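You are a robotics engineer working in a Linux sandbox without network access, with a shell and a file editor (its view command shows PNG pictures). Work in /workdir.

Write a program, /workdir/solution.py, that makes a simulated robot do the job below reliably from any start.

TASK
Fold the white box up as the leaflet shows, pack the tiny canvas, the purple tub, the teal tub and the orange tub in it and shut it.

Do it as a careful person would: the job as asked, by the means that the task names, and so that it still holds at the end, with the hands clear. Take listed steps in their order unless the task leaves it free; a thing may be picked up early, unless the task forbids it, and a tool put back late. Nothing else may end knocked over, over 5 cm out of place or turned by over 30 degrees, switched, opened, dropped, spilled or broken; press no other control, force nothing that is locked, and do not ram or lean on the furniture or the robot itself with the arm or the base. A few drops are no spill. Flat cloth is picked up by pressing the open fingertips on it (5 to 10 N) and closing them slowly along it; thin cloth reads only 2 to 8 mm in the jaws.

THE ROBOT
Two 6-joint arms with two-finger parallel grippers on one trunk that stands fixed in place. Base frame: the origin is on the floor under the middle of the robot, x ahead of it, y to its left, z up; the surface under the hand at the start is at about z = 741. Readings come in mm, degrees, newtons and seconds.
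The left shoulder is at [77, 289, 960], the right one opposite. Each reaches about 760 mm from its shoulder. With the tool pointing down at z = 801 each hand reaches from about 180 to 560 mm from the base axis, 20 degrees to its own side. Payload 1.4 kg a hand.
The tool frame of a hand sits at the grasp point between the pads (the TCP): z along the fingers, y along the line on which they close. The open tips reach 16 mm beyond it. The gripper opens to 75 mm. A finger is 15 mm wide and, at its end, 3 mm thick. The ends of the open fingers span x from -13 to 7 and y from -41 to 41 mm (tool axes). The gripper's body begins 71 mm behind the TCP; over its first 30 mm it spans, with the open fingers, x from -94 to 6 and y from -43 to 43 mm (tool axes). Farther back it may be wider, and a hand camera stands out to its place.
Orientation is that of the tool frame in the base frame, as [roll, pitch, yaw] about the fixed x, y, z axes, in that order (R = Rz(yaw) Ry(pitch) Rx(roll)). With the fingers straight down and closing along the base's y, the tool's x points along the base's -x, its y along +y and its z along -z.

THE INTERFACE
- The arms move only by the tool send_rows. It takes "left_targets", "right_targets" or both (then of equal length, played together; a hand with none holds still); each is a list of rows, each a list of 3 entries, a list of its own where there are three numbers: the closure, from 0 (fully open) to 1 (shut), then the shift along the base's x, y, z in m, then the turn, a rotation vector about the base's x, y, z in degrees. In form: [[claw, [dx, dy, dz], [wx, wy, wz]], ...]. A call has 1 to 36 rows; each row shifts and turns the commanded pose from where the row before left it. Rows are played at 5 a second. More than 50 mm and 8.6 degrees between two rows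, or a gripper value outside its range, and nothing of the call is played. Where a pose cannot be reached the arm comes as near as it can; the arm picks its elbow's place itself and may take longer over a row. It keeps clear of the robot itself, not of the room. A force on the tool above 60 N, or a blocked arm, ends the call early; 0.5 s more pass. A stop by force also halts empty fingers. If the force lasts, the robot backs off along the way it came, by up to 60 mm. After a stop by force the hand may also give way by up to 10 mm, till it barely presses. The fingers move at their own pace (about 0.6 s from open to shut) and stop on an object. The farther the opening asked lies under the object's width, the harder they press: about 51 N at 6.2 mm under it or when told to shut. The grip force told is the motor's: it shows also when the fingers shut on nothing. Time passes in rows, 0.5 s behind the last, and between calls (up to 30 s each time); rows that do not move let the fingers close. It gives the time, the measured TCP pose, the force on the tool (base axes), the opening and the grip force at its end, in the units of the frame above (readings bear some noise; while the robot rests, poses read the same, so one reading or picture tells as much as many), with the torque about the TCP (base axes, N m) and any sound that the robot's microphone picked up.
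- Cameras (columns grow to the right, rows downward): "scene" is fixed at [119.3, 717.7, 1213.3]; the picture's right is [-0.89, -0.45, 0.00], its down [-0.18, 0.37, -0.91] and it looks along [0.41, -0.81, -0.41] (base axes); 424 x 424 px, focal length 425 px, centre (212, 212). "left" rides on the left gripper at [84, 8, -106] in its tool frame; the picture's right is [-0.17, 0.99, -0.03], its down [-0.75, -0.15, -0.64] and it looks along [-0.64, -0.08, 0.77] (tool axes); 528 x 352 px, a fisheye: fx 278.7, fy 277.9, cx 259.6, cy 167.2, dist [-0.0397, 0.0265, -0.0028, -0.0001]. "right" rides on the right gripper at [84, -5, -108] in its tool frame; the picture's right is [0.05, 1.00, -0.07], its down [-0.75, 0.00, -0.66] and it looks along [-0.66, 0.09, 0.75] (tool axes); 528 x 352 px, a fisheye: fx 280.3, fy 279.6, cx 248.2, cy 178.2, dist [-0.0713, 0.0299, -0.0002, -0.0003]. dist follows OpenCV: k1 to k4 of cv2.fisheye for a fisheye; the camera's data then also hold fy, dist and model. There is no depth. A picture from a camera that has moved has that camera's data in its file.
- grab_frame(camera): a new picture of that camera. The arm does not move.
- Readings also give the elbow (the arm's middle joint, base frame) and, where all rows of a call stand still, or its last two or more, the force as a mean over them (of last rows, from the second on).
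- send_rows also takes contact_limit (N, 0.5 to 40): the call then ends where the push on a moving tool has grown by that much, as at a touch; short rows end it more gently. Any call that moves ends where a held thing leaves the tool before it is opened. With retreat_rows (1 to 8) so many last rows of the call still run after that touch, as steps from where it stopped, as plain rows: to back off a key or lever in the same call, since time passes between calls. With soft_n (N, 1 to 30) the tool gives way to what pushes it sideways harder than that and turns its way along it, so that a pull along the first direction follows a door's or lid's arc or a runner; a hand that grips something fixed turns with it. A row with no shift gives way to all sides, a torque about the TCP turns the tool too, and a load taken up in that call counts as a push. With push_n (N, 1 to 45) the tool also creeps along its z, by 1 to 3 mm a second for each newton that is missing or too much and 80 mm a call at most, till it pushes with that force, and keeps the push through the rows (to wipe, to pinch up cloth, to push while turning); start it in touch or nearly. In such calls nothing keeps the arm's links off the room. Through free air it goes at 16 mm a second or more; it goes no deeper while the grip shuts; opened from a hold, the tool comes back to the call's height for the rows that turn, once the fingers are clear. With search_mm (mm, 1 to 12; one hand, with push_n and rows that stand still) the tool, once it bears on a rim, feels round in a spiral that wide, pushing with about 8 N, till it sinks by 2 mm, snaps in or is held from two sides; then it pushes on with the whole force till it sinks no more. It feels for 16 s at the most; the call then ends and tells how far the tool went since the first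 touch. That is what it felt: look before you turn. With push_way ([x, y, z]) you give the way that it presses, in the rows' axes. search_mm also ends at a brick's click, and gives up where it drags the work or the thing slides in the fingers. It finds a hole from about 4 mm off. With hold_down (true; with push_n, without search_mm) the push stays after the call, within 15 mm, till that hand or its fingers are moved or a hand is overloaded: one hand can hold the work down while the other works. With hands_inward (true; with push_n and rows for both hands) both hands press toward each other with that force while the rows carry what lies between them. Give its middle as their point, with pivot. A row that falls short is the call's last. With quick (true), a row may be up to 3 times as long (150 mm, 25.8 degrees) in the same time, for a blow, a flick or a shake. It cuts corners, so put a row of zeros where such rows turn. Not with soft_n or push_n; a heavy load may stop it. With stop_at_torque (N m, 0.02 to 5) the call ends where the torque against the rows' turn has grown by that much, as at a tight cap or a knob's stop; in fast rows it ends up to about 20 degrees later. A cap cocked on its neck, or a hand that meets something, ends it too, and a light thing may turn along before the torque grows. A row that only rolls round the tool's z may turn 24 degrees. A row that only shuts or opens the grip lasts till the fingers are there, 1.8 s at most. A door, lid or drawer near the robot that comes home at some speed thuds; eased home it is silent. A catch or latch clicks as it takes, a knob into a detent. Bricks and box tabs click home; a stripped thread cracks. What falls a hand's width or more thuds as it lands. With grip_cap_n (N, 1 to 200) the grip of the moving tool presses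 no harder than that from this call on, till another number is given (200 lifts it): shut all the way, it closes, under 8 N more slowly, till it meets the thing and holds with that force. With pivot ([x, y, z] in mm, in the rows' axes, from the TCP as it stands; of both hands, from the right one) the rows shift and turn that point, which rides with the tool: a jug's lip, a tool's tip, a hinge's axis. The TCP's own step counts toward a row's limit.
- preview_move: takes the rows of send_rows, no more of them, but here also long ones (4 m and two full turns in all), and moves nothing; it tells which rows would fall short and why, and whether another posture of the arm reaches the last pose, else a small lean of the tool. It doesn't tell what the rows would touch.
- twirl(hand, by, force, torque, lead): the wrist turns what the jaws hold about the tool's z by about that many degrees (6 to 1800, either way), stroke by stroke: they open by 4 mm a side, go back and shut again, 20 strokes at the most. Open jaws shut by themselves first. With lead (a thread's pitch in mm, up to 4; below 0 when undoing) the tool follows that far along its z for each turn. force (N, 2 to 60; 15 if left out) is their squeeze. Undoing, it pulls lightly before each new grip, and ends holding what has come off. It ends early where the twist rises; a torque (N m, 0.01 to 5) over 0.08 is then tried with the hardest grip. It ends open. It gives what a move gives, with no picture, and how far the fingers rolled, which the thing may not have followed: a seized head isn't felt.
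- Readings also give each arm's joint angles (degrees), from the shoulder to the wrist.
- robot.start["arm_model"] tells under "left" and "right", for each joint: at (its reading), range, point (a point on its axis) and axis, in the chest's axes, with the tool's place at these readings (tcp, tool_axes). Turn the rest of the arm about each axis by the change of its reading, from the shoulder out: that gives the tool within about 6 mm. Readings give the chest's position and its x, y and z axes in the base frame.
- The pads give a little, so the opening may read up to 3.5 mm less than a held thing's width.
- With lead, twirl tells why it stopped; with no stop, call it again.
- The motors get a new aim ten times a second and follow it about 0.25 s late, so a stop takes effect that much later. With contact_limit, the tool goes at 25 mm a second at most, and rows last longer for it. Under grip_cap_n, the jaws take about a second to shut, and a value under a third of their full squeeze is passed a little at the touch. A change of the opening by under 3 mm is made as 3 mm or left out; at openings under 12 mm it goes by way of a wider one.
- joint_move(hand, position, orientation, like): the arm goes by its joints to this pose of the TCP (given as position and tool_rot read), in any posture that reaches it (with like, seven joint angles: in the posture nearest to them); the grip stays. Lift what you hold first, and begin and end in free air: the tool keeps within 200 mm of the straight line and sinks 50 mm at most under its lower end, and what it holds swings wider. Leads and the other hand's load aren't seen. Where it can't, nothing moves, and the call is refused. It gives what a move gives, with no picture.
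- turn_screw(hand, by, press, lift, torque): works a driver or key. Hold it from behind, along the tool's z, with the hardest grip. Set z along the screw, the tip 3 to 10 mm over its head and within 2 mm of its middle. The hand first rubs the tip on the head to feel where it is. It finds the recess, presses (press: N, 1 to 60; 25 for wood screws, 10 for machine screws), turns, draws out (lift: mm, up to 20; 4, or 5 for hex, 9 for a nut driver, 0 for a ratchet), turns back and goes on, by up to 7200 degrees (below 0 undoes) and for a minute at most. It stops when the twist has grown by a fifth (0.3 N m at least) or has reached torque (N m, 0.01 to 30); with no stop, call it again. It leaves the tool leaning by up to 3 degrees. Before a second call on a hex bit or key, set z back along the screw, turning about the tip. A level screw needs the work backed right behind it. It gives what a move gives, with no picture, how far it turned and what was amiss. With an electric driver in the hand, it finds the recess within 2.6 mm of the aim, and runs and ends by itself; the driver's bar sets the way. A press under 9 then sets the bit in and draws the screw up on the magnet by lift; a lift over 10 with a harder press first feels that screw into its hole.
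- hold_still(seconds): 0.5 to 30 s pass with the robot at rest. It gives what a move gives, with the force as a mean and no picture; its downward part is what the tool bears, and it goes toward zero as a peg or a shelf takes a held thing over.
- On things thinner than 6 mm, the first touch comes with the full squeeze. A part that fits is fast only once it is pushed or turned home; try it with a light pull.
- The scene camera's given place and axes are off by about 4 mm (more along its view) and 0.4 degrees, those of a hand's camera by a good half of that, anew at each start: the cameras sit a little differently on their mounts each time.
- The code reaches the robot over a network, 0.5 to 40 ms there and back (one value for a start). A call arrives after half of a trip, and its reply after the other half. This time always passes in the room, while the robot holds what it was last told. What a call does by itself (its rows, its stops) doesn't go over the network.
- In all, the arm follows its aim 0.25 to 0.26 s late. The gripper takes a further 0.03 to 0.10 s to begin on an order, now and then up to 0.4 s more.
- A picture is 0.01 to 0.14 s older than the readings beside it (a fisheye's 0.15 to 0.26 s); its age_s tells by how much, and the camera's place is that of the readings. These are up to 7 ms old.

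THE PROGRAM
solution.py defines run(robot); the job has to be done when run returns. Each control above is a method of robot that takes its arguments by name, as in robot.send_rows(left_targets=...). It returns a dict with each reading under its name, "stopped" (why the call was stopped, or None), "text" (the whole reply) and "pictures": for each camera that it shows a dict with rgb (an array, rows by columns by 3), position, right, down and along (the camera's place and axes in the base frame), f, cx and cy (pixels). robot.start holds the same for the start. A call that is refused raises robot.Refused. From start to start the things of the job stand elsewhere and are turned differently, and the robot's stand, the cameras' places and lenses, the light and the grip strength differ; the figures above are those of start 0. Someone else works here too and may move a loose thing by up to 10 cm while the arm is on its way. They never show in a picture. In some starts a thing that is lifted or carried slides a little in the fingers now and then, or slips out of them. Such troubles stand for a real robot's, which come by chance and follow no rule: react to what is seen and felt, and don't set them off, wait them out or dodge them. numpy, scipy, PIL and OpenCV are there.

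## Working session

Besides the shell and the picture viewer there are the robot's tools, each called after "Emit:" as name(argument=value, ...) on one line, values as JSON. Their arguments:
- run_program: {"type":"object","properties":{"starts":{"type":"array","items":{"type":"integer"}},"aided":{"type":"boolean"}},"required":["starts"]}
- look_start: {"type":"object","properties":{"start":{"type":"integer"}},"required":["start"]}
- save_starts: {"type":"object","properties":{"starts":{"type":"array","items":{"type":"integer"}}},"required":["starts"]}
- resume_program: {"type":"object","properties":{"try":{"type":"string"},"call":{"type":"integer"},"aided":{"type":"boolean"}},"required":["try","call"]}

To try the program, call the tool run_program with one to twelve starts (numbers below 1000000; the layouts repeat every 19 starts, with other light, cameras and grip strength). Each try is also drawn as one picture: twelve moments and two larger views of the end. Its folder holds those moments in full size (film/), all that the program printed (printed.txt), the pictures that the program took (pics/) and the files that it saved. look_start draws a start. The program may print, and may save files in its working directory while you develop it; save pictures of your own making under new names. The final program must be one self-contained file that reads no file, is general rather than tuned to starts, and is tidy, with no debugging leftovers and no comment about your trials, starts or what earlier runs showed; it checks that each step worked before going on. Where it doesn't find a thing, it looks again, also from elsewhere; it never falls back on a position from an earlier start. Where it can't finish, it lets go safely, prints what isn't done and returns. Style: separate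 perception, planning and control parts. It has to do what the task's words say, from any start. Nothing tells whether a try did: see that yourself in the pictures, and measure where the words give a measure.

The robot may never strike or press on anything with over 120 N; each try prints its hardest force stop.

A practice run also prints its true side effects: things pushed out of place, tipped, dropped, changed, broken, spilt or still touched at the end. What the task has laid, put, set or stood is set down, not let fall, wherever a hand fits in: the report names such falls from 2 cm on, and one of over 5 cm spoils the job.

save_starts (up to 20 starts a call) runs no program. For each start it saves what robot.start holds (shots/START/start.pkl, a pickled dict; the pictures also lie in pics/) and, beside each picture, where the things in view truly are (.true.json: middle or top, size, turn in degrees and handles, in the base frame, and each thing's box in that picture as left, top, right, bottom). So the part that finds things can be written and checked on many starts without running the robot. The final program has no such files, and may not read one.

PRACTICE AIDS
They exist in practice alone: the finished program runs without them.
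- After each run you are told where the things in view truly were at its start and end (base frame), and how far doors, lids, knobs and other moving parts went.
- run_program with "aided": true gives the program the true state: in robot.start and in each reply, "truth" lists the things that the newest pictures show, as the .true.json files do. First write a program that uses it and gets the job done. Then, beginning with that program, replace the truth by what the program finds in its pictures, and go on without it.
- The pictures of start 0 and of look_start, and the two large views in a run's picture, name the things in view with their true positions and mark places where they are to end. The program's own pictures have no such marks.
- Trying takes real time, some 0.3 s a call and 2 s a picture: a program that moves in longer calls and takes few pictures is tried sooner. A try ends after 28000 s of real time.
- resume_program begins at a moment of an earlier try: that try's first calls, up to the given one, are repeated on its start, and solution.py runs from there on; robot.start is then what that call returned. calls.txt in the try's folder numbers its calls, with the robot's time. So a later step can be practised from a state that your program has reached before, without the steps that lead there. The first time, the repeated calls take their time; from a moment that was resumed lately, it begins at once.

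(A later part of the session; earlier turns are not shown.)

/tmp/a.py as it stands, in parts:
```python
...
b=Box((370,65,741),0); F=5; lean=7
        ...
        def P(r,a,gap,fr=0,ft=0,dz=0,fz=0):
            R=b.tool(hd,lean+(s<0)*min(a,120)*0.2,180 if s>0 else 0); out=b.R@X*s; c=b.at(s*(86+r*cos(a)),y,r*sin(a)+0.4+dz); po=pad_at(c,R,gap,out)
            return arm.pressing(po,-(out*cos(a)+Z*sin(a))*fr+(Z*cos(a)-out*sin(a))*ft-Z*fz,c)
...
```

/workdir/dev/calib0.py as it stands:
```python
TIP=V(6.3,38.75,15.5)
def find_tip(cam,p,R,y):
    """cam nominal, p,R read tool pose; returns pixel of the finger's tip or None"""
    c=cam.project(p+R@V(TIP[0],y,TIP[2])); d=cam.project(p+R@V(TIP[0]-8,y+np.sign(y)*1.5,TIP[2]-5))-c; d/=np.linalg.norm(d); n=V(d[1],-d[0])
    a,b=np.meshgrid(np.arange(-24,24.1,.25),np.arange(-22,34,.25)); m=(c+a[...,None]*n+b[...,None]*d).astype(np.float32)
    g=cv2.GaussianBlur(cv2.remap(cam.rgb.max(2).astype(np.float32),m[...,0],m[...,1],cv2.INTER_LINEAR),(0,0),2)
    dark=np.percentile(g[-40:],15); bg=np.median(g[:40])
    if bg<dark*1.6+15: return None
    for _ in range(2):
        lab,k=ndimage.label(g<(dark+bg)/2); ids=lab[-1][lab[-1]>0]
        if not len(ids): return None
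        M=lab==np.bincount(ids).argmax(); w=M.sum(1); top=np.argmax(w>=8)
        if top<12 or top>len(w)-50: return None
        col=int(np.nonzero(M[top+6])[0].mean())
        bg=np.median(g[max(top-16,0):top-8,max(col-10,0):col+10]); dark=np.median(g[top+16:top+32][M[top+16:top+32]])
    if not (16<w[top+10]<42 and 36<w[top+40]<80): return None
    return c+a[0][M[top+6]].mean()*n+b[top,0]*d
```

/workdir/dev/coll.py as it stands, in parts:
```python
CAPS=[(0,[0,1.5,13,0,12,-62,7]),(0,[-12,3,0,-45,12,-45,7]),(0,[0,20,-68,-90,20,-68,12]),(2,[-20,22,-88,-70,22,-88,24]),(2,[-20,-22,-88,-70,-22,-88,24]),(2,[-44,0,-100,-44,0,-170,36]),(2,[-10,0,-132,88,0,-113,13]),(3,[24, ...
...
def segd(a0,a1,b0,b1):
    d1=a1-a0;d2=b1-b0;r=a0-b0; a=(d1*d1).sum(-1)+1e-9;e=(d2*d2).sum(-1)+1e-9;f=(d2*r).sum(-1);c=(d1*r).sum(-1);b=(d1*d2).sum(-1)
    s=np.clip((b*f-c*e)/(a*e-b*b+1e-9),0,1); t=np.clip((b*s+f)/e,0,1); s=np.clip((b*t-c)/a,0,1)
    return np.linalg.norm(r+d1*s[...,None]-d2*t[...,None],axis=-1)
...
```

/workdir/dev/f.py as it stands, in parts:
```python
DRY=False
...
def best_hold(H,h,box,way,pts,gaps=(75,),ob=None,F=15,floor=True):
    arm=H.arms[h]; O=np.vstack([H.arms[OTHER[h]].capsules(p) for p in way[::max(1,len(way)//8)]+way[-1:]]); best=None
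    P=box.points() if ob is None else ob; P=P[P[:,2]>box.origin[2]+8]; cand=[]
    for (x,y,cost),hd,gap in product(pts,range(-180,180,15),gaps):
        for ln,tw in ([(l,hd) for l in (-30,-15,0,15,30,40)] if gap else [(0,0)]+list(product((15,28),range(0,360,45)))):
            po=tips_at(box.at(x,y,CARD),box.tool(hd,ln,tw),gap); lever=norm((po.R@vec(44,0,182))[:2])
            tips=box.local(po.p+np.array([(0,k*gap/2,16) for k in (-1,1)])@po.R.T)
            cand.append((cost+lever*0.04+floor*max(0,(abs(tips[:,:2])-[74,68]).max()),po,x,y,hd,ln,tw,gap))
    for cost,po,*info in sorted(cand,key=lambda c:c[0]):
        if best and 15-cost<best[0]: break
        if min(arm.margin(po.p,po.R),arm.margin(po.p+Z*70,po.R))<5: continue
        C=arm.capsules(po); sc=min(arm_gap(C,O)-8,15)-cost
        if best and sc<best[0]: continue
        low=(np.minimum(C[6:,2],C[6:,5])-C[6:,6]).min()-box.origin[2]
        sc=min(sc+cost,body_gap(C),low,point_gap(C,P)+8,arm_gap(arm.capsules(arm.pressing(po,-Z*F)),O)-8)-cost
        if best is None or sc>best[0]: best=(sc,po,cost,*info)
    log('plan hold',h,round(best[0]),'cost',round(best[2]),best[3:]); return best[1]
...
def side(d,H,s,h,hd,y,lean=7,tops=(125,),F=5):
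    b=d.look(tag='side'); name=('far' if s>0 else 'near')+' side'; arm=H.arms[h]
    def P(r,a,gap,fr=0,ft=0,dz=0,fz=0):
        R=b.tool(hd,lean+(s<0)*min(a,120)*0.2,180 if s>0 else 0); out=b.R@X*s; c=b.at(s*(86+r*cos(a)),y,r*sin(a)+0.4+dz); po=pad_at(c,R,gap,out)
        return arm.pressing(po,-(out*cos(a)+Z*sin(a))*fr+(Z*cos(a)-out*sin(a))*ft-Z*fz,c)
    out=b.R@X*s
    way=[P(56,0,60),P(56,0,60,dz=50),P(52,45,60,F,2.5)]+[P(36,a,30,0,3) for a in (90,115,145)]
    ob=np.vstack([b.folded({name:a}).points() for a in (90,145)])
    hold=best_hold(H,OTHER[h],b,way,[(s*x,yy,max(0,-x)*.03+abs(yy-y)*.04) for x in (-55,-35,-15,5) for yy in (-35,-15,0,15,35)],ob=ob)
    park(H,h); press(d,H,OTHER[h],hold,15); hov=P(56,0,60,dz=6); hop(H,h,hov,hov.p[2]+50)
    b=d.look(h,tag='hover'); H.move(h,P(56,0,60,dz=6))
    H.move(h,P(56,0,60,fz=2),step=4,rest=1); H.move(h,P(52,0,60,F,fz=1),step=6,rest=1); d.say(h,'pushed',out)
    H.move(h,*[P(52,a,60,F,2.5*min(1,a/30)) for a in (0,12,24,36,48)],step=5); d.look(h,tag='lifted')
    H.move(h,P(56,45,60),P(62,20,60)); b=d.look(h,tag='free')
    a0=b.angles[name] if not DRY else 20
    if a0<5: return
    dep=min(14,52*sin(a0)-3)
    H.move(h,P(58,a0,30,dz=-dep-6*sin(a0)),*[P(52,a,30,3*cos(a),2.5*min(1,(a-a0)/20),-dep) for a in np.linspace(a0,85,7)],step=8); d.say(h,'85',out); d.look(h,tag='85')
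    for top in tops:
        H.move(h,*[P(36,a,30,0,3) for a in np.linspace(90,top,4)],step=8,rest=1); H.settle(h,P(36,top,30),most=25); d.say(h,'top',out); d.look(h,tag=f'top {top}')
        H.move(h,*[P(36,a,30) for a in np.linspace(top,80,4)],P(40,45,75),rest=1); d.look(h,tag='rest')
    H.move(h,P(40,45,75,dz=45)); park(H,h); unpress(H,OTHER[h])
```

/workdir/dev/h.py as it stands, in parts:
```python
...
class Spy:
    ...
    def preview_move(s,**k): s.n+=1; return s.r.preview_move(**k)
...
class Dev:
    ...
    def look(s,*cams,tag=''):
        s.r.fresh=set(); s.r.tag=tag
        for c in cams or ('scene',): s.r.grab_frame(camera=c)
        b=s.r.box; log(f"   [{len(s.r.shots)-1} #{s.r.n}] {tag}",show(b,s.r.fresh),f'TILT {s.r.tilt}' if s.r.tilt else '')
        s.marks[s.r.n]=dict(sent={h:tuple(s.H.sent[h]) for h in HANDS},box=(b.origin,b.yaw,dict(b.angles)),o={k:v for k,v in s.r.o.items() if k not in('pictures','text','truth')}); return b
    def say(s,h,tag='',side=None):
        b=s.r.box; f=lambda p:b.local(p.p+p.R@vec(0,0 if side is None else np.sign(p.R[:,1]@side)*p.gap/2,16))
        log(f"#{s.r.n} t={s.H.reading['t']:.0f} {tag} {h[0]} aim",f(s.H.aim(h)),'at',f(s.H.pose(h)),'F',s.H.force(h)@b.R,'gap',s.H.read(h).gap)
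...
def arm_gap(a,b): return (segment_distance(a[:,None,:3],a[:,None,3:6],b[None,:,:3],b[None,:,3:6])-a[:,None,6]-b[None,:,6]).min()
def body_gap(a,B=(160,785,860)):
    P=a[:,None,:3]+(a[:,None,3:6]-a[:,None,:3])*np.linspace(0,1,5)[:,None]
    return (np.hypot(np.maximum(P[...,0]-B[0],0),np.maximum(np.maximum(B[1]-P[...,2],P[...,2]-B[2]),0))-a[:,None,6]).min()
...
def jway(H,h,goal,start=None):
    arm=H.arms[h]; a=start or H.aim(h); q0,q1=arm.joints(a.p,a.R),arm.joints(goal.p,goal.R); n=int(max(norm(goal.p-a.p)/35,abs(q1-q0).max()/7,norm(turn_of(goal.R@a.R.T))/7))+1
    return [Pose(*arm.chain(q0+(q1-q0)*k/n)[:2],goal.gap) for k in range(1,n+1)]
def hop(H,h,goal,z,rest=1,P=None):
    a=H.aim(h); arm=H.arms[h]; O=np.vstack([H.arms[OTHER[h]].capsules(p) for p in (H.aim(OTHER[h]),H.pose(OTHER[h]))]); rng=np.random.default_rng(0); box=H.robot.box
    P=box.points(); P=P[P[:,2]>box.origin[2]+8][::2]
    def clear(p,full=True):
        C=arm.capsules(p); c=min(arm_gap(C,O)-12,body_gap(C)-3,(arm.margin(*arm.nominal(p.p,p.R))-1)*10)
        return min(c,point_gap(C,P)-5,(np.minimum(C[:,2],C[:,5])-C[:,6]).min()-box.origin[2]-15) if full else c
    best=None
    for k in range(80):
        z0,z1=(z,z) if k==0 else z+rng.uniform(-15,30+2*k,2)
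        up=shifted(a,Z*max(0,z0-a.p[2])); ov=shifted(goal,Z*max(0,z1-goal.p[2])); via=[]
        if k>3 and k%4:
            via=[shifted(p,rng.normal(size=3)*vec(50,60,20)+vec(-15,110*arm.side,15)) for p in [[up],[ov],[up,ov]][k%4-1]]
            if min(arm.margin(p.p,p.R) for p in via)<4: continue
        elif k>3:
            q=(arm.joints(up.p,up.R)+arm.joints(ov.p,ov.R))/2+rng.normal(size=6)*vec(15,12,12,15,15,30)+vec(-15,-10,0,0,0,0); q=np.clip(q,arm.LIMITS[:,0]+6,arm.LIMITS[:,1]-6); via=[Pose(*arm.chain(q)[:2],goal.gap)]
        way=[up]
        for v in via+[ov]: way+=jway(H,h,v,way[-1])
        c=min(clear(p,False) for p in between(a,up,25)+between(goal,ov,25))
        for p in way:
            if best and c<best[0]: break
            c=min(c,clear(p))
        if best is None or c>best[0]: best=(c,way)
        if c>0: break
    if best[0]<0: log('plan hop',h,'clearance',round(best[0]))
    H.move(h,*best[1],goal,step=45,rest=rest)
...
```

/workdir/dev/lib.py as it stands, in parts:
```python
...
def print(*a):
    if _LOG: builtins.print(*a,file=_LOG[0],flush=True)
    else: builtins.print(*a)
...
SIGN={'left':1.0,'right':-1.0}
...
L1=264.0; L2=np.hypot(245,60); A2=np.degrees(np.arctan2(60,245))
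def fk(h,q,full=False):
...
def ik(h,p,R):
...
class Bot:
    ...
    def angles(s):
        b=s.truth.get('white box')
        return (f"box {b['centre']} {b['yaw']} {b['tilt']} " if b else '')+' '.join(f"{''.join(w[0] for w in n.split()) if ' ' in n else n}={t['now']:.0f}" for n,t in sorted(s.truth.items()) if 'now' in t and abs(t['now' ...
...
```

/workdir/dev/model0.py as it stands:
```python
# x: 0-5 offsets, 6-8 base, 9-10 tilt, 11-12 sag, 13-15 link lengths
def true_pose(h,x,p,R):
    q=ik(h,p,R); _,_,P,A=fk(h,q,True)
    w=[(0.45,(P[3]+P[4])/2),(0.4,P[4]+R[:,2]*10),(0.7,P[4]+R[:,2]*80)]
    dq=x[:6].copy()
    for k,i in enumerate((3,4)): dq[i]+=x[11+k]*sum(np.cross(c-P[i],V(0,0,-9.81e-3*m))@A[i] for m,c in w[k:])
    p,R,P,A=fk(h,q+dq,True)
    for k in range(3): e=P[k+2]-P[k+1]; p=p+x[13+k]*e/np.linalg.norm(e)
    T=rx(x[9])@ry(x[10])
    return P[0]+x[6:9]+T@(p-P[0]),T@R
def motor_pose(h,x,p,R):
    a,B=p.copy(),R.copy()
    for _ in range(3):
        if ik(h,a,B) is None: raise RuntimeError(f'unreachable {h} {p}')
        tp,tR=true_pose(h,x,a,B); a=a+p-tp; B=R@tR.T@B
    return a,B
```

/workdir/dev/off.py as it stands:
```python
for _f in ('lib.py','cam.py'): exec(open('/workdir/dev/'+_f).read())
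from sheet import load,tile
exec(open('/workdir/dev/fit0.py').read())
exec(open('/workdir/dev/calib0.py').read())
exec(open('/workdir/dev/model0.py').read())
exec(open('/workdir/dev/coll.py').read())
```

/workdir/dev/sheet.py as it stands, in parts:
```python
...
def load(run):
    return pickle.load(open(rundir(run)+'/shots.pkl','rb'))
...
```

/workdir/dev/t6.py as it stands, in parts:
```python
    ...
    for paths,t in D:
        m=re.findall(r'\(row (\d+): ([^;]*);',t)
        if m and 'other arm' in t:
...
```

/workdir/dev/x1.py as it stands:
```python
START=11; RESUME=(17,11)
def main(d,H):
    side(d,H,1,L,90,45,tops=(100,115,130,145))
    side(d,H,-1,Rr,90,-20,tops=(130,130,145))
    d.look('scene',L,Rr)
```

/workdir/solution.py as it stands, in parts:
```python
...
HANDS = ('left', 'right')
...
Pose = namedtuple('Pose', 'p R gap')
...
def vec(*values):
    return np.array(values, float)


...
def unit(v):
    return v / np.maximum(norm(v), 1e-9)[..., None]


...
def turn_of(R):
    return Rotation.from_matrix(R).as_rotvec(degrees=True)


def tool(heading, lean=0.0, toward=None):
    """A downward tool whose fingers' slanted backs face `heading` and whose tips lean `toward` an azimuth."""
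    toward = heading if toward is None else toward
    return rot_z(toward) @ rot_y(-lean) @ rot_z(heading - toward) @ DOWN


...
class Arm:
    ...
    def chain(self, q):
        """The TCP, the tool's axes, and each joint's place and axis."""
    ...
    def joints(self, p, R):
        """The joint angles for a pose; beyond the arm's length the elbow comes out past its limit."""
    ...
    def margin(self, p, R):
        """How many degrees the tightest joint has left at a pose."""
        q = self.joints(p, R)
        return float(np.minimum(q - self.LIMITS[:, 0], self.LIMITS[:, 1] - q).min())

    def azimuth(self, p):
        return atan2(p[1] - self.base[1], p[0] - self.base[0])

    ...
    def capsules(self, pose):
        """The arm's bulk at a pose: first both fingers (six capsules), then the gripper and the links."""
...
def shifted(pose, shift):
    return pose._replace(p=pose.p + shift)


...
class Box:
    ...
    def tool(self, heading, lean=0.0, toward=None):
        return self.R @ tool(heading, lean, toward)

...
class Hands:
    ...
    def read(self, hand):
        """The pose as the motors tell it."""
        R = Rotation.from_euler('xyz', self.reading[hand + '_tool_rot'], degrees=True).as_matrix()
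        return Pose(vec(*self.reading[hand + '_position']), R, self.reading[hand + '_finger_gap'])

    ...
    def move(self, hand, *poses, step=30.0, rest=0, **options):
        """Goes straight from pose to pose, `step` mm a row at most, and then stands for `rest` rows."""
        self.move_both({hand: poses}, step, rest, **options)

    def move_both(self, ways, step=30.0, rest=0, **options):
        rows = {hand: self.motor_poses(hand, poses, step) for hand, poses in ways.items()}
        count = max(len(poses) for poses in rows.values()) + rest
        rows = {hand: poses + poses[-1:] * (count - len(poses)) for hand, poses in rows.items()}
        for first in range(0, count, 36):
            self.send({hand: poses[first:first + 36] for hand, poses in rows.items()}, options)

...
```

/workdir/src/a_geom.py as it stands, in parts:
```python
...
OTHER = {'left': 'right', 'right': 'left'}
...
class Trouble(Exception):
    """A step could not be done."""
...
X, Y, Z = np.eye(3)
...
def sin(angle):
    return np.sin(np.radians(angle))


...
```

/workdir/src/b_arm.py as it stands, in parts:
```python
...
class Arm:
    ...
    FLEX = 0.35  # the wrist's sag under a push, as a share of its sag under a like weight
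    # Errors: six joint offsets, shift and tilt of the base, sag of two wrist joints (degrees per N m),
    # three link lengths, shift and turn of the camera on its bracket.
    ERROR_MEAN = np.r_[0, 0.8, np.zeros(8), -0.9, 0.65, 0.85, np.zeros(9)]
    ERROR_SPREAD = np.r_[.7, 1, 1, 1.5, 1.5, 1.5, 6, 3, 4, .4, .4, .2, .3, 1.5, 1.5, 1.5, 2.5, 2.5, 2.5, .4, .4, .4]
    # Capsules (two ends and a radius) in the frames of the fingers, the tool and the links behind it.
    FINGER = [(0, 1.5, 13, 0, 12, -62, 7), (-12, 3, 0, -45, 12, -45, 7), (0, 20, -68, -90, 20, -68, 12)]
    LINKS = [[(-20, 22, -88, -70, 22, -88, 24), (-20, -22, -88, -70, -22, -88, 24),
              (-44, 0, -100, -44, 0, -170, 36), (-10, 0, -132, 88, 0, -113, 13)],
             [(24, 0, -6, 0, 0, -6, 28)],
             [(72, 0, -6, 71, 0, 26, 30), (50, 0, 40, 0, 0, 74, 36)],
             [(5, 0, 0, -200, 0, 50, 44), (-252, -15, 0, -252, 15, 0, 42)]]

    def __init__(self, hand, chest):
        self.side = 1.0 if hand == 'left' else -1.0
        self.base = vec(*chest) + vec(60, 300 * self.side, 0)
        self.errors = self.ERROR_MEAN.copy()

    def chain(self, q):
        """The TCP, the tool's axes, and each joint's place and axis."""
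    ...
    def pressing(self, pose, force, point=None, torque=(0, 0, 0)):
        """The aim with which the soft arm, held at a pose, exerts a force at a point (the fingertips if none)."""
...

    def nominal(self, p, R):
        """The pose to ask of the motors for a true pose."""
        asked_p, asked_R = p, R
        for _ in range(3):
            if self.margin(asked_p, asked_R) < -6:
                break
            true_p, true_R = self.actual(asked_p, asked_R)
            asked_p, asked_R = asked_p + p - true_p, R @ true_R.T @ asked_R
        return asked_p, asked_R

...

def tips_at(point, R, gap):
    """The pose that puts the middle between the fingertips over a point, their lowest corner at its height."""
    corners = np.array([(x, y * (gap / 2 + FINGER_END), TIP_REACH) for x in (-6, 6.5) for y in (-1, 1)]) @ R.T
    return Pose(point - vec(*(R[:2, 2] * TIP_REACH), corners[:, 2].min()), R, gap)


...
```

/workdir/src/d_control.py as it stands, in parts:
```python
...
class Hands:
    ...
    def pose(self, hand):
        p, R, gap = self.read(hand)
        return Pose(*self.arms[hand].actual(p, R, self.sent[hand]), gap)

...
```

Emit:
resume_program(try="017_start11", call=11, aided=true)

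```text
start 11: the program ran to its end; ended at 55 s after 22 calls; force stops 0; side effects: kit box is still touched; picture: runs/019_start11/film.png
truly, at the start (base frame, mm): white box middle [379.0, 136.0, 748.0], turned -178.0 degrees; tiny canvas middle [520.0, -329.0, 756.0], turned -7.0 degrees; white box inside top [380.0, 135.0, 749.0], turned -178.0 degrees; purple tub middle [561.0, 151.0, 763.0], turned 79.0 degrees; teal tub middle [564.0, -135.0, 763.0], turned 59.0 degrees; orange tub middle [572.0, 44.0, 763.0], turned -57.0 degrees; white box right side middle [267.0, 133.0, 748.0], turned to -0.0 degrees (shut 90.0, open 0.0); white box right back ear middle [271.0, 28.0, 748.0], turned to 0.0 degrees (shut 90.0, open 0.0); white box back wall middle [382.0, 30.0, 748.0], turned to -0.0 degrees (shut 90.0, open 0.0); white box right front ear middle [265.0, 239.0, 748.0], turned to -0.0 degrees (shut 90.0, open 0.0); white box front wall middle [376.0, 242.0, 748.0], turned to -0.0 degrees (shut 90.0, open 0.0); white box right lid wing middle [283.0, -78.0, 748.0], turned to 0.0 degrees (shut 90.0, open 0.0); white box lid flap middle [388.0, -170.0, 748.0], turned to 0.0 degrees (shut 90.0, open 0.0); white box wall top middle [376.0, 270.0, 748.0], turned to -0.0 degrees (shut 90.0, open 0.0); white box lid middle [385.0, -72.0, 748.0], turned to 0.0 degrees (shut 90.0, open 0.0); white box left side middle [492.0, 139.0, 748.0], turned to -0.0 degrees (shut 90.0, open 0.0)
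truly, at the end (base frame, mm): white box middle [367.0, 62.0, 748.0], turned -179.0 degrees; tiny canvas middle [520.0, -329.0, 756.0], turned -7.0 degrees; white box inside top [367.0, 61.0, 749.0], turned -179.0 degrees; purple tub middle [561.0, 151.0, 763.0], turned 79.0 degrees; teal tub middle [564.0, -135.0, 763.0], turned 59.0 degrees; orange tub middle [572.0, 44.0, 763.0], turned -57.0 degrees; white box left side middle [479.0, 63.0, 750.0], turned to 3.7 degrees (shut 90.0, open 0.0); white box right side middle [255.0, 61.0, 748.0], turned to 0.0 degrees (shut 90.0, open 0.0); white box back wall middle [369.0, -44.0, 748.0], turned to 0.0 degrees (shut 90.0, open 0.0); white box right back ear middle [257.0, -44.0, 748.0], turned to 0.0 degrees (shut 90.0, open 0.0); white box left back ear middle [480.0, -42.0, 750.0], turned to 0.0 degrees (shut 90.0, open 0.0); white box front wall middle [366.0, 168.0, 748.0], turned to 0.0 degrees (shut 90.0, open 0.0); white box left front ear middle [478.0, 170.0, 750.0], turned to 0.0 degrees (shut 90.0, open 0.0); white box wall top middle [366.0, 196.0, 748.0], turned to 0.0 degrees (shut 90.0, open 0.0); white box right front ear middle [254.0, 167.0, 748.0], turned to 0.0 degrees (shut 90.0, open 0.0); white box inner wall middle [365.0, 224.0, 748.0], turned to -0.0 degrees (shut 90.0, open 0.0)
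truly, parts that move: white box right side turns from 90 (shut) to 0 (open) degrees: -0 at the start, -0 to -0 on the way, 0 at the end; white box right back ear turns from 90 (shut) to 0 (open) degrees: 0 at the start, 0 to 0 on the way, 0 at the end; white box back wall turns from 90 (shut) to 0 (open) degrees: -0 at the start, -0 to -0 on the way, 0 at the end; white box right front ear turns from 90 (shut) to 0 (open) degrees: -0 at the start, -0 to -0 on the way, 0 at the end; white box front wall turns from 90 (shut) to 0 (open) degrees: -0 at the start, -0 to -0 on the way, 0 at the end; white box right lid wing turns from 90 (shut) to 0 (open) degrees: 0 at the start, 0 to 0 on the way, 0 at the end; white box lid flap turns from 90 (shut) to 0 (open) degrees: 0 at the start, 0 to 0 on the way, 0 at the end; white box wall top turns from 90 (shut) to 0 (open) degrees: -0 at the start, -0 to -0 on the way, 0 at the end
```

```bash
cd /workdir/dev; ./lg
```

```text
 [0 #12] side [369.8 65.2 747] 0.4 
plan hold right 10 cost 4 (-55, 35, 30, 30, 30, 75)
#18 t=25 press r aim [-75 10.6 -23.2] at [-55.7 32.3 -0.5] F [-3 -4.4 27.2] gap 75.0 |[1 #20] hover [370.2 65.4 747] 0.5 
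#23 t=34 pushed l aim [115.9 46.1 -5.4] at [139.2 43.9 1.1] F [4.7 0.1 8.9] gap 60.2 |[2 #25] lifted [370.2 65.6 747] 0.4 fs=4 |[3 #27] free [370.2 65.6 747] 0.4 fs=4 |[4 #28] side [370.2 65.6 747] 0.4 fs=4 
plan hold left 11 cost 3 (35, -15, 45, 0, 45, 75)
#32 t=49 press l aim [27.5 -2.3 -17.5] at [30.5 -14.1 -1.2] F [-0.7 4.7 27.4] gap 74.6
#33 ['right hand out of reach, approached as far as the arm can: row 26 (row 26: the arm would meet the other arm; short by 6.0 mm and 0.0 degrees)']
ERR (Trouble('a move ended early: out of reach'), [525, 587, 571, 520, 375, 382, 422])
```

```bash
cd /workdir/dev; cat > x3.py <<'EOF'
START=0; RESUME=None
def main(d,H):
    rng=np.random.default_rng(7); data=[]
    for a in H.arms.values(): a.errors=a.errors*0
    def rnd(h,lo,hi):
        a=H.arms[h]
        while 1:
            p=rng.uniform(lo,hi); az=a.azimuth(p); R=tool(az+rng.uniform(-115,115),rng.uniform(0,45),az+rng.normal()*100)
            if a.margin(p,R)>4: return Pose(p,R,G[h])
    for it in range(70):
        f,h=HANDS if it%2 else HANDS[::-1]; G={f:75.*(it%3>0),h:75.*(it%5>1)}
        H.move_both({k:jway(H,k,Pose(vec(300,330*H.arms[k].side,930),tool(0),G[k])) for k in HANDS},45,2)
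        while 1:
            pf=rnd(f,vec(270,-120,800),vec(480,120,860)); C=H.arms[f].capsules(pf)
            if body_gap(C)>30 and (np.minimum(C[:,2],C[:,5])-C[:,6]).min()>770 and min(body_gap(H.arms[f].capsules(p)) for p in jway(H,f,pf))>15: break
        H.move(f,*jway(H,f,pf),step=45,rest=1); n=tr=0; a=H.arms[h]; C=H.arms[f].capsules(H.read(f))
        while n<24 and tr<3000:
            tr+=1; p=rnd(h,vec(230,-200,760),vec(520,200,900)); c=a.capsules(p)
            if abs(arm_gap(c,C)-10)>15 or body_gap(c)<20: continue
            u=unit(rng.normal(size=3)+vec(0,a.side,0)); l=[shifted(p,u*(70-3.3*k)) for k in range(31)]
            if min(a.margin(x.p,x.R) for x in l[::5])<2 or arm_gap(a.capsules(l[0]),C)<50 or min(body_gap(a.capsules(x)) for x in l[::10])<10: continue
            s=H.sent[h]; q0,q1=a.joints(s.p,s.R),a.joints(l[0].p,l[0].R); lead=[Pose(*a.chain(q0+(q1-q0)*k/6)[:2],G[h]) for k in range(1,7)]
            if min(arm_gap(a.capsules(x),C) for x in lead)<40: continue
            l=lead+l[1:]; n+=1
            o=d.r.preview_move(**{h+'_targets':[[1-G[h]/75,((y.p-x.p)/1000).tolist(),turn_of(y.R@x.R.T).tolist()] for x,y in zip([s]+l,l)]})
            data.append(({h:[(x.p,x.R,1-x.gap/75) for x in l],f:[(*H.read(f)[:2],1-G[f]/75)]*36},o['text']))
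        pickle.dump(data,open('coll.pkl','wb'))
EOF
cat ../src/[a-d]_*.py h.py x3.py > ../solution.py
```

```text
(no output)
```

Emit:
run_program(starts=[0])

```text
start 0: the program ran to its end; ended at 646 s after 1736 calls; force stops 0; side effects: none; picture: runs/020_start0/film.png
truly, at the start (base frame, mm): white box middle [419.0, 14.0, 742.0], turned -178.0 degrees; tiny canvas middle [610.0, 36.0, 750.0], turned 74.0 degrees; white box inside top [419.0, 13.0, 743.0], turned -178.0 degrees; purple tub middle [638.0, -117.0, 756.0], turned -65.0 degrees; teal tub middle [730.0, 181.0, 756.0], turned -159.0 degrees; orange tub middle [679.0, -1.0, 756.0], turned 34.0 degrees; white box right back ear middle [310.0, -94.0, 742.0], turned to 0.0 degrees (shut 90.0, open 0.0); white box right lid wing middle [322.0, -200.0, 742.0], turned to 0.0 degrees (shut 90.0, open 0.0); white box back wall middle [422.0, -92.0, 742.0], turned to -0.0 degrees (shut 90.0, open 0.0); white box right side middle [307.0, 11.0, 742.0], turned to -0.0 degrees (shut 90.0, open 0.0); white box right front ear middle [304.0, 117.0, 742.0], turned to -0.0 degrees (shut 90.0, open 0.0); white box lid middle [424.0, -194.0, 742.0], turned to 0.0 degrees (shut 90.0, open 0.0); white box front wall middle [416.0, 120.0, 742.0], turned to -0.0 degrees (shut 90.0, open 0.0); white box wall top middle [415.0, 148.0, 742.0], turned to -0.0 degrees (shut 90.0, open 0.0); white box inner wall middle [414.0, 176.0, 742.0], turned to -0.0 degrees (shut 90.0, open 0.0); white box left back ear middle [533.0, -88.0, 742.0], turned to 0.0 degrees (shut 90.0, open 0.0)
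truly, at the end (base frame, mm): white box middle [419.0, 14.0, 742.0], turned -178.0 degrees; tiny canvas middle [610.0, 36.0, 750.0], turned 74.0 degrees; white box inside top [419.0, 13.0, 743.0], turned -178.0 degrees; purple tub middle [638.0, -117.0, 756.0], turned -65.0 degrees; teal tub middle [730.0, 181.0, 756.0], turned -159.0 degrees; orange tub middle [679.0, -1.0, 756.0], turned 34.0 degrees; white box right side middle [307.0, 11.0, 742.0], turned to -0.0 degrees (shut 90.0, open 0.0); white box right back ear middle [310.0, -94.0, 742.0], turned to 0.0 degrees (shut 90.0, open 0.0); white box right front ear middle [304.0, 117.0, 742.0], turned to -0.0 degrees (shut 90.0, open 0.0); white box back wall middle [422.0, -92.0, 742.0], turned to -0.0 degrees (shut 90.0, open 0.0); white box front wall middle [416.0, 120.0, 742.0], turned to -0.0 degrees (shut 90.0, open 0.0); white box wall top middle [415.0, 148.0, 742.0], turned to -0.0 degrees (shut 90.0, open 0.0); white box inner wall middle [414.0, 176.0, 742.0], turned to -0.0 degrees (shut 90.0, open 0.0); white box right lid wing middle [322.0, -200.0, 742.0], turned to 0.0 degrees (shut 90.0, open 0.0); white box lid flap middle [427.0, -291.0, 742.0], turned to 0.0 degrees (shut 90.0, open 0.0); white box left side middle [531.0, 17.0, 742.0], turned to -0.0 degrees (shut 90.0, open 0.0)
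truly, parts that move: white box right back ear turns from 90 (shut) to 0 (open) degrees: 0 at the start, 0 to 0 on the way, 0 at the end; white box right lid wing turns from 90 (shut) to 0 (open) degrees: 0 at the start, 0 to 0 on the way, 0 at the end; white box back wall turns from 90 (shut) to 0 (open) degrees: -0 at the start, -0 to -0 on the way, -0 at the end; white box right side turns from 90 (shut) to 0 (open) degrees: -0 at the start, -0 to -0 on the way, -0 at the end; white box right front ear turns from 90 (shut) to 0 (open) degrees: -0 at the start, -0 to -0 on the way, -0 at the end; white box lid turns from 90 (shut) to 0 (open) degrees: 0 at the start, 0 to 0 on the way, 0 at the end; white box front wall turns from 90 (shut) to 0 (open) degrees: -0 at the start, -0 to -0 on the way, -0 at the end; white box wall top turns from 90 (shut) to 0 (open) degrees: -0 at the start, -0 to -0 on the way, -0 at the end
```

```bash
cd /workdir/dev; cat > t7.py <<'EOF'
from off import *
import re,sys
def frames(h,p,R,c):
    q=ik(h,p,R); _,_,P,A=fk(h,q,True); g=37.5*(1-c); s=SIGN[h]
    u=(P[3]-P[4])/74; f=(P[3]-P[2])/L2; e=(P[2]-P[1])/L1
    return np.array([np.c_[R,p+R[:,1]*g],np.c_[R*[1,-1,1],p-R[:,1]*g],np.c_[R,p],np.c_[s*A[4],np.cross(-R[:,2],s*A[4]),-R[:,2],P[4]],np.c_[s*A[4],A[3],u,P[4]],np.c_[f,A[3],np.cross(f,A[3]),P[3]],np.c_[e,A[3],np.cross(e,A[3]),P[2]]])
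X=[];Y=[]
for run in ('007','020'):
  for paths,t in pickle.load(open(f'../runs/{run}_start0/coll.pkl','rb')):
    m=re.findall(r'\(row (\d+): ([^;]*);',t)
    if m and 'other arm' in m[0][1]:
        k=int(m[0][0])
        if k>7: X.append([(frames(h,*paths[h][k-1])+frames(h,*paths[h][k-2]))/2 for h in HANDS]);Y.append(0)
    elif not m: X.append([frames(h,*paths[h][-1]) for h in HANDS]);Y.append(1)
X=np.array(X);Y=np.array(Y); print(len(Y),(Y==0).sum())
caps=CAPS+[(5,[-40,0,0,-200,0,35,35]),(6,[0,0,0,-200,0,0,35])]
fr=[c[0] for c in caps]; two=np.array(fr)==0; fr=fr+[1]*int(two.sum())
def ends(x,F): return np.einsum('...ij,...j->...i',F[...,:3],x[...,:3])+F[...,3],np.einsum('...ij,...j->...i',F[...,:3],x[...,3:6])+F[...,3]
def full(x):
    x=x.reshape(-1,7); x=np.r_[x,x[two]]; a,b=ends(x,X[:,:,fr])
    return (segd(a[:,0,:,None],b[:,0,:,None],a[:,1,None],b[:,1,None])-x[:,6,None]-x[None,:,6]).reshape(len(X),-1)
x0=np.array([c[1] for c in caps],float).ravel(); n=len(fr); pc=lambda x:np.percentile(full(x).min(1)[Y==0],[0,2,10,50,90,98,99.5,100])
print(pc(x0)); keep=(Y==0)|(full(x0).min(1)<12); X=X[keep];Y=Y[keep]
best=None; rng=np.random.default_rng(0); t0=time.time()
while time.time()-t0<420:
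    x=(x0 if best is None else best[1])+rng.normal(size=x0.shape)*8*(best is not None)*np.repeat(rng.random(len(caps))<.3,7)
    for fs in (8,4,3,3):
        K=np.argsort(full(x),1)[:,:3]; i,j=K//n,K%n; I=np.arange(len(X))[:,None]; Fi=X[:,0][:,fr][I,i]; Fj=X[:,1][:,fr][I,j]
        def cost(g,x): g=np.where(Y==0,g,np.minimum(g,0)); return np.r_[np.where(g>0,2*g,g),(x-x0)*0.08]
        def res(x):
            y=x.reshape(-1,7); y=np.r_[y,y[two]]; return cost((segd(*ends(y[i],Fi),*ends(y[j],Fj))-y[i,6]-y[j,6]).min(1),x)
        x=least_squares(res,x,loss='soft_l1',f_scale=fs,max_nfev=6).x
    c=np.sum(np.sqrt(1+(cost(full(x).min(1),x)/3)**2)-1)
    if best is None or c<best[0]: best=(c,x)
print(best[0],pc(best[1])); k=full(best[1])[Y==0].argmin(1)
print(np.round(best[1].reshape(-1,7)).astype(int).tolist()); print(np.bincount(np.r_[k//n,k%n]))
EOF
python3 t7.py
```

```text
2776 1047
[-33.8 -19.8 -14.5  -4.2   4.5   9.1  15.   24.5]
832.7781416048001 [-29.6  -9.3  -5.4  -0.6   2.8   7.3  10.7  22. ]
[[24, 25, -21, 11, 58, 66, 1], [45, -25, 161, -97, 19, -90, 1], [80, 29, -37, -98, 21, -49, 1], [-14, 45, -90, -99, 31, -82, 1], [21, -38, -85, -95, -41, -85, 1], [-46, 3, -180, -44, 1, -156, 28], [-9, -1, -122, 102, -1, -130, 3], [21, 21, -42, 14, -24, -21, 6], [74, 0, -5, 71, 0, 24, 30], [6, 0, 75, 5, 0, 62, 46], [-16, 40, -12, -183, -13, 72, 4], [-215, -26, 54, -228, 29, 43, 57], [-23, -5, -11, -190, 12, 58, 28], [0, -3, -1, -200, -1, 0, 39]]
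[  37   53   96   68   69   62  159   26 1030  240   16   18   26    2   35   87   70]
```

```bash
cd /workdir/dev; sed -n '1,/^print(pc(x0))/p' t7.py > /tmp/b.py; cat >> /tmp/b.py <<'EOF'
def rep(x):
    D=full(x)[Y==0]; k=D.argmin(1); g=D.min(1); i,j=np.minimum(k//n,k%n),np.maximum(k//n,k%n)
    for p in sorted(set(zip(i,j))):
        m=(i==p[0])&(j==p[1])
        if m.sum()>12 or g[m].max()>9: print(np.array(p),m.sum(),np.percentile(g[m],[0,10,50,90,100]))
rep(x0)
EOF
cp /tmp/b.py t8.py; python3 t8.py; sed -n 33p ../runs/019_start11/calls.txt | cut -c1-300; tail -2 ../runs/019_start11/calls.txt | cut -c1-300
```

```text
2776 1047
[-33.8 -19.8 -14.5  -4.2   4.5   9.1  15.   24.5]
[2 4] 28 [-24.3 -16.2  -8.2  -2.8  -2.1]
[2 5] 17 [-14.5 -11.3  -4.6   1.4   3.2]
[2 6] 13 [-19.4 -18.1  -5.3  -0.6   3.2]
[2 8] 42 [-16.5 -11.9  -6.1   3.8   5.6]
[3 4] 13 [-24.9 -22.  -14.8  -6.3  -5. ]
[3 8] 47 [-15.3 -11.3  -3.8   5.4  10.9]
[4 8] 28 [-16.4 -10.4  -4.3   3.8   6.3]
[5 6] 18 [-18.7 -16.9 -10.7   1.2   3.2]
[5 8] 61 [-15.9 -11.7  -4.9   0.8   5. ]
[6 6] 5 [-19.8 -18.   -4.7   6.1  10.2]
[6 8] 145 [-18.3 -12.2  -5.9   8.2  16. ]
[ 6 16] 17 [-24.8 -20.   -9.7  -0.3   2.2]
[8 8] 131 [-13.4  -7.7  -1.2   4.6   9.1]
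[8 9] 76 [-18.5 -11.8  -4.4   2.6   7.5]
[ 8 10] 137 [-18.5 -10.9  -0.1   5.7  24.5]
[ 8 11] 8 [-3.6 -2.6  8.  17.4 18.2]
[ 8 16] 45 [-10.9  -7.4  -2.3   3.6   8.9]
[ 9 10] 4 [-11.  -10.5  -7.7   9.3  15.8]
33 55.0 s send_rows
32 48.8 s send_rows
33 55.0 s send_rows
```

View /workdir/runs/019_start11/film.png

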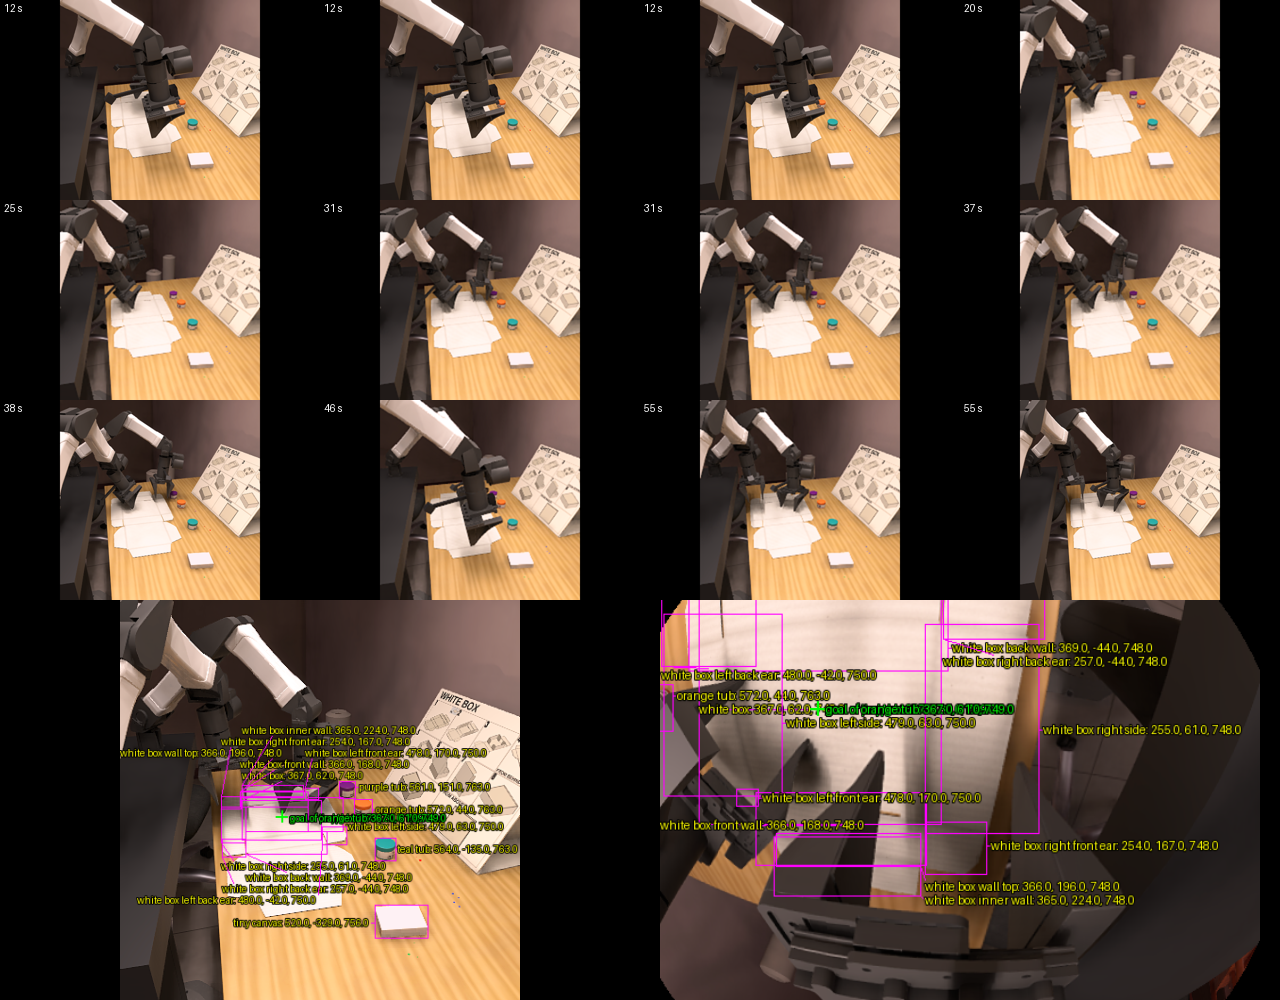

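```bash
cd /workdir/dev; sed -i '$d' t8.py; cat >> t8.py <<'EOF'
idx=np.r_[42:49,56:63,70:84]; idx=np.setdiff1d(idx,[57,60,71,74]); x=x0.copy(); x[84:91]=[-40,0,0,-41,0,0,1]; x[77:84]=[-225,-20,35,-225,20,35,50]
for fs in (6,4,4):
    K=np.argsort(full(x),1)[:,:4]; i,j=K//n,K%n; I=np.arange(len(X))[:,None]; Fi=X[:,0][:,fr][I,i]; Fj=X[:,1][:,fr][I,j]
    def res(v):
        x[idx]=v; y=x.reshape(-1,7); y=np.r_[y,y[two]]; g=(segd(*ends(y[i],Fi),*ends(y[j],Fj))-y[i,6]-y[j,6]).min(1)
        g=np.where(Y==0,g,np.minimum(g,0)); return np.r_[np.where(g>0,3*g,0.5*g),(v-x0[idx])*0.2]
    x[idx]=least_squares(res,x[idx].copy(),loss='soft_l1',f_scale=fs,max_nfev=12).x
print(pc(x)); print(np.round(x.reshape(-1,7)[[6,8,10,11]]).astype(int).tolist()); rep(x)
EOF
python3 t8.py
```

```text
2776 1047
[-33.8 -19.8 -14.5  -4.2   4.5   9.1  15.   24.5]
[-33.8 -18.8 -13.9  -5.8   0.7   4.9   9.1  19.7]
[[-10, 1, -131, 101, 1, -127, 4], [71, 0, -3, 65, 0, 28, 34], [11, 0, -2, -192, 0, 85, 48], [-281, 9, 40, -233, 1, 63, 88]]
[0 8] 3 [-2.3 -1.3  2.4  7.8  9.2]
[2 3] 13 [-24.3 -23.8 -14.7  -2.8  -0.9]
[2 4] 21 [-24.3 -16.9 -10.8  -3.6  -2.6]
[2 5] 13 [-14.5 -11.5  -7.5  -2.5   0.4]
[2 8] 44 [-18.6 -14.2  -7.8   1.1  19.7]
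[3 8] 48 [-17.4 -12.5  -5.1   2.3   8. ]
[4 8] 32 [-17.4 -11.3  -6.2   0.1   4.2]
[5 6] 13 [-17.6 -11.2 -10.2  -2.2  -1.5]
[5 8] 60 [-18.5 -12.7  -7.9  -2.9   2.9]
[6 8] 141 [-15.3  -9.1  -2.5   4.8  16.3]
[8 8] 177 [-16.9 -11.9  -6.7  -0.2   4. ]
[8 9] 38 [-21.9 -14.1  -8.9  -3.    4. ]
[ 8 10] 185 [-17.   -9.3  -4.1   0.4   3.3]
[ 8 16] 51 [-13.1  -9.7  -4.7   1.1   7.2]
```

```bash
cd /workdir/dev; python3 - <<'EOF'
s=open('../src/b_arm.py').read()
s=s.replace("(-10, 0, -132, 88, 0, -113, 13)","(-10, 0, -131, 94, 0, -119, 16)").replace("(72, 0, -6, 71, 0, 26, 30)","(71, 0, -3, 65, 0, 28, 34)").replace("[(5, 0, 0, -200, 0, 50, 44), (-252, -15, 0, -252, 15, 0, 42)]","[(11, 0, -2, -192, 0, 85, 48), (-275, 0, 32, -233, 0, 55, 80)]")
s=s.replace('''

def tips_at(''','''
    def own_bulk(self, pose):
        """The arm's capsules as the robot reckons them when it keeps clear of itself."""
        return self.capsules(Pose(*self.nominal(pose.p, pose.R, 1), pose.gap))


def tips_at(''').replace("def nominal(self, p, R):","def nominal(self, p, R, rounds=3):").replace("for _ in range(3):\n            if self.margin","for _ in range(rounds):\n            if self.margin")
open('../src/b_arm.py','w').write(s)
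s=open('h.py').read()
s=s.replace("H.arms[OTHER[h]].capsules(p) for","H.arms[OTHER[h]].own_bulk(p) for").replace("c=min(arm_gap(C,O)-12,body_gap(C)-3,","N=arm.own_bulk(p); c=min(arm_gap(N,O)-5,body_gap(N)-3,")
open('h.py','w').write(s)
s=open('f.py').read()
s=s.replace("H.arms[OTHER[h]].capsules(p) for","H.arms[OTHER[h]].own_bulk(p) for").replace("sc=min(arm_gap(C,O)-8,15)","sc=min(arm_gap(arm.own_bulk(po),O)-3,15)").replace("arm_gap(arm.capsules(arm.pressing(po,-Z*F)),O)-8","arm_gap(arm.own_bulk(arm.pressing(po,-Z*F)),O)-3").replace("F=15","F=10").replace("hold,15)","hold,10)").replace("75),7)","75),5)")
a=s.index("    H.move(h,P(56,0,60,fz=2)"); b=s.index("    dep=")
s=s[:a]+'''    a0=0
    for k in range(4):
        H.move(h,P(57,0,60,dz=6),rest=1); H.move(h,P(56,0,60,fz=1.5),step=4,rest=1); dz=-52*sin(a0); H.move(h,P(52,a0,60,F,dz=dz,fz=0.5),step=6,rest=1); d.say(h,'pushed',out)
        H.move(h,*[P(52,a,60,F,2.5*min(1,a/30),dz) for a in np.linspace(a0,30 if a0<2 else 55,4)],step=5); d.look(h,tag='lifted')
        H.move(h,P(56,30 if a0<2 else 45,60),P(62,20,60)); b=d.look(h,tag='free')
        a0=b.angles[name] if not DRY else 20
        if a0>12: break
    else: raise Trouble('no lift')
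'''+s[b:]
open('f.py','w').write(s)
EOF
./mx f.py x1.py
```

```text
call 83 arm gap 1 body 44 [399.   68.4 752.6] [ 360.8 -300.4  866.6]
calls
87

plan hold right 10 cost 5 (-35, 35, 30, 40, 30, 75)
plan hold left 11 cost 4 (35, 0, 45, 0, 45, 75)
plan hop right clearance -4
```

```bash
cd /workdir/dev; sed -i 's/Rr,90,-20/Rr,90,-45/' x1.py; ./mx f.py x1.py
```

```text
call 83 arm gap 0 body 44 [399.   33.4 751.8] [ 360.8 -300.4  866.6]
calls
87

plan hold right 10 cost 5 (-35, 35, 30, 40, 30, 75)
plan hold left 12 cost 3 (35, -35, 45, 0, 45, 75)
plan hop right clearance -4
```

Emit:
resume_program(try="017_start11", call=11, aided=true)

```text
start 11: the program ran to its end; ended at 135 s after 92 calls; force stops 0; side effects: kit box is still touched; picture: runs/021_start11/film.png
truly, at the start (base frame, mm): white box middle [379.0, 136.0, 748.0], turned -178.0 degrees; tiny canvas middle [520.0, -329.0, 756.0], turned -7.0 degrees; white box inside top [380.0, 135.0, 749.0], turned -178.0 degrees; purple tub middle [561.0, 151.0, 763.0], turned 79.0 degrees; teal tub middle [564.0, -135.0, 763.0], turned 59.0 degrees; orange tub middle [572.0, 44.0, 763.0], turned -57.0 degrees; white box right side middle [267.0, 133.0, 748.0], turned to -0.0 degrees (shut 90.0, open 0.0); white box right back ear middle [271.0, 28.0, 748.0], turned to 0.0 degrees (shut 90.0, open 0.0); white box back wall middle [382.0, 30.0, 748.0], turned to -0.0 degrees (shut 90.0, open 0.0); white box right front ear middle [265.0, 239.0, 748.0], turned to -0.0 degrees (shut 90.0, open 0.0); white box front wall middle [376.0, 242.0, 748.0], turned to -0.0 degrees (shut 90.0, open 0.0); white box right lid wing middle [283.0, -78.0, 748.0], turned to 0.0 degrees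 (shut 90.0, open 0.0); white box lid flap middle [388.0, -170.0, 748.0], turned to 0.0 degrees (shut 90.0, open 0.0); white box wall top middle [376.0, 270.0, 748.0], turned to -0.0 degrees (shut 90.0, open 0.0); white box lid middle [385.0, -72.0, 748.0], turned to 0.0 degrees (shut 90.0, open 0.0); white box left side middle [492.0, 139.0, 748.0], turned to -0.0 degrees (shut 90.0, open 0.0)
truly, at the end (base frame, mm): white box middle [374.0, 70.0, 748.0], turned -180.0 degrees; tiny canvas middle [520.0, -329.0, 756.0], turned -7.0 degrees; white box inside top [374.0, 68.0, 749.0], turned -180.0 degrees; purple tub middle [561.0, 151.0, 763.0], turned 79.0 degrees; teal tub middle [564.0, -135.0, 763.0], turned 59.0 degrees; orange tub middle [572.0, 44.0, 763.0], turned -57.0 degrees; white box right side middle [262.0, 69.0, 750.0], turned to 3.2 degrees (shut 90.0, open 0.0); white box left side middle [464.0, 70.0, 774.0], turned to 81.1 degrees (shut 90.0, open 0.0); white box right back ear middle [263.0, -36.0, 750.0], turned to 0.0 degrees (shut 90.0, open 0.0); white box front wall middle [373.0, 175.0, 748.0], turned to 0.0 degrees (shut 90.0, open 0.0); white box left front ear middle [464.0, 177.0, 774.0], turned to -0.9 degrees (shut 90.0, open 0.0); white box wall top middle [373.0, 204.0, 748.0], turned to -0.0 degrees (shut 90.0, open 0.0); white box back wall middle [375.0, -36.0, 748.0], turned to 0.0 degrees (shut 90.0, open 0.0); white box inner wall middle [373.0, 232.0, 748.0], turned to -0.0 degrees (shut 90.0, open 0.0); white box left back ear middle [465.0, -35.0, 774.0], turned to -0.9 degrees (shut 90.0, open 0.0); white box right front ear middle [262.0, 175.0, 750.0], turned to -0.0 degrees (shut 90.0, open 0.0)
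truly, parts that move: white box right side turns from 90 (shut) to 0 (open) degrees: -0 at the start, -0 to 3.2 on the way, 3.2 at the end; white box right back ear turns from 90 (shut) to 0 (open) degrees: 0 at the start, 0 to 0 on the way, 0 at the end; white box back wall turns from 90 (shut) to 0 (open) degrees: -0 at the start, -0 to -0 on the way, 0 at the end; white box right front ear turns from 90 (shut) to 0 (open) degrees: -0 at the start, -0 to -0 on the way, -0 at the end; white box front wall turns from 90 (shut) to 0 (open) degrees: -0 at the start, -0 to -0 on the way, 0 at the end; white box right lid wing turns from 90 (shut) to 0 (open) degrees: 0 at the start, 0 to 0 on the way, 0 at the end; white box lid flap turns from 90 (shut) to 0 (open) degrees: 0 at the start, 0 to 0 on the way, 0 at the end; white box wall top turns from 90 (shut) to 0 (open) degrees: -0 at the start, -0 to -0 on the way, -0 at the end
```

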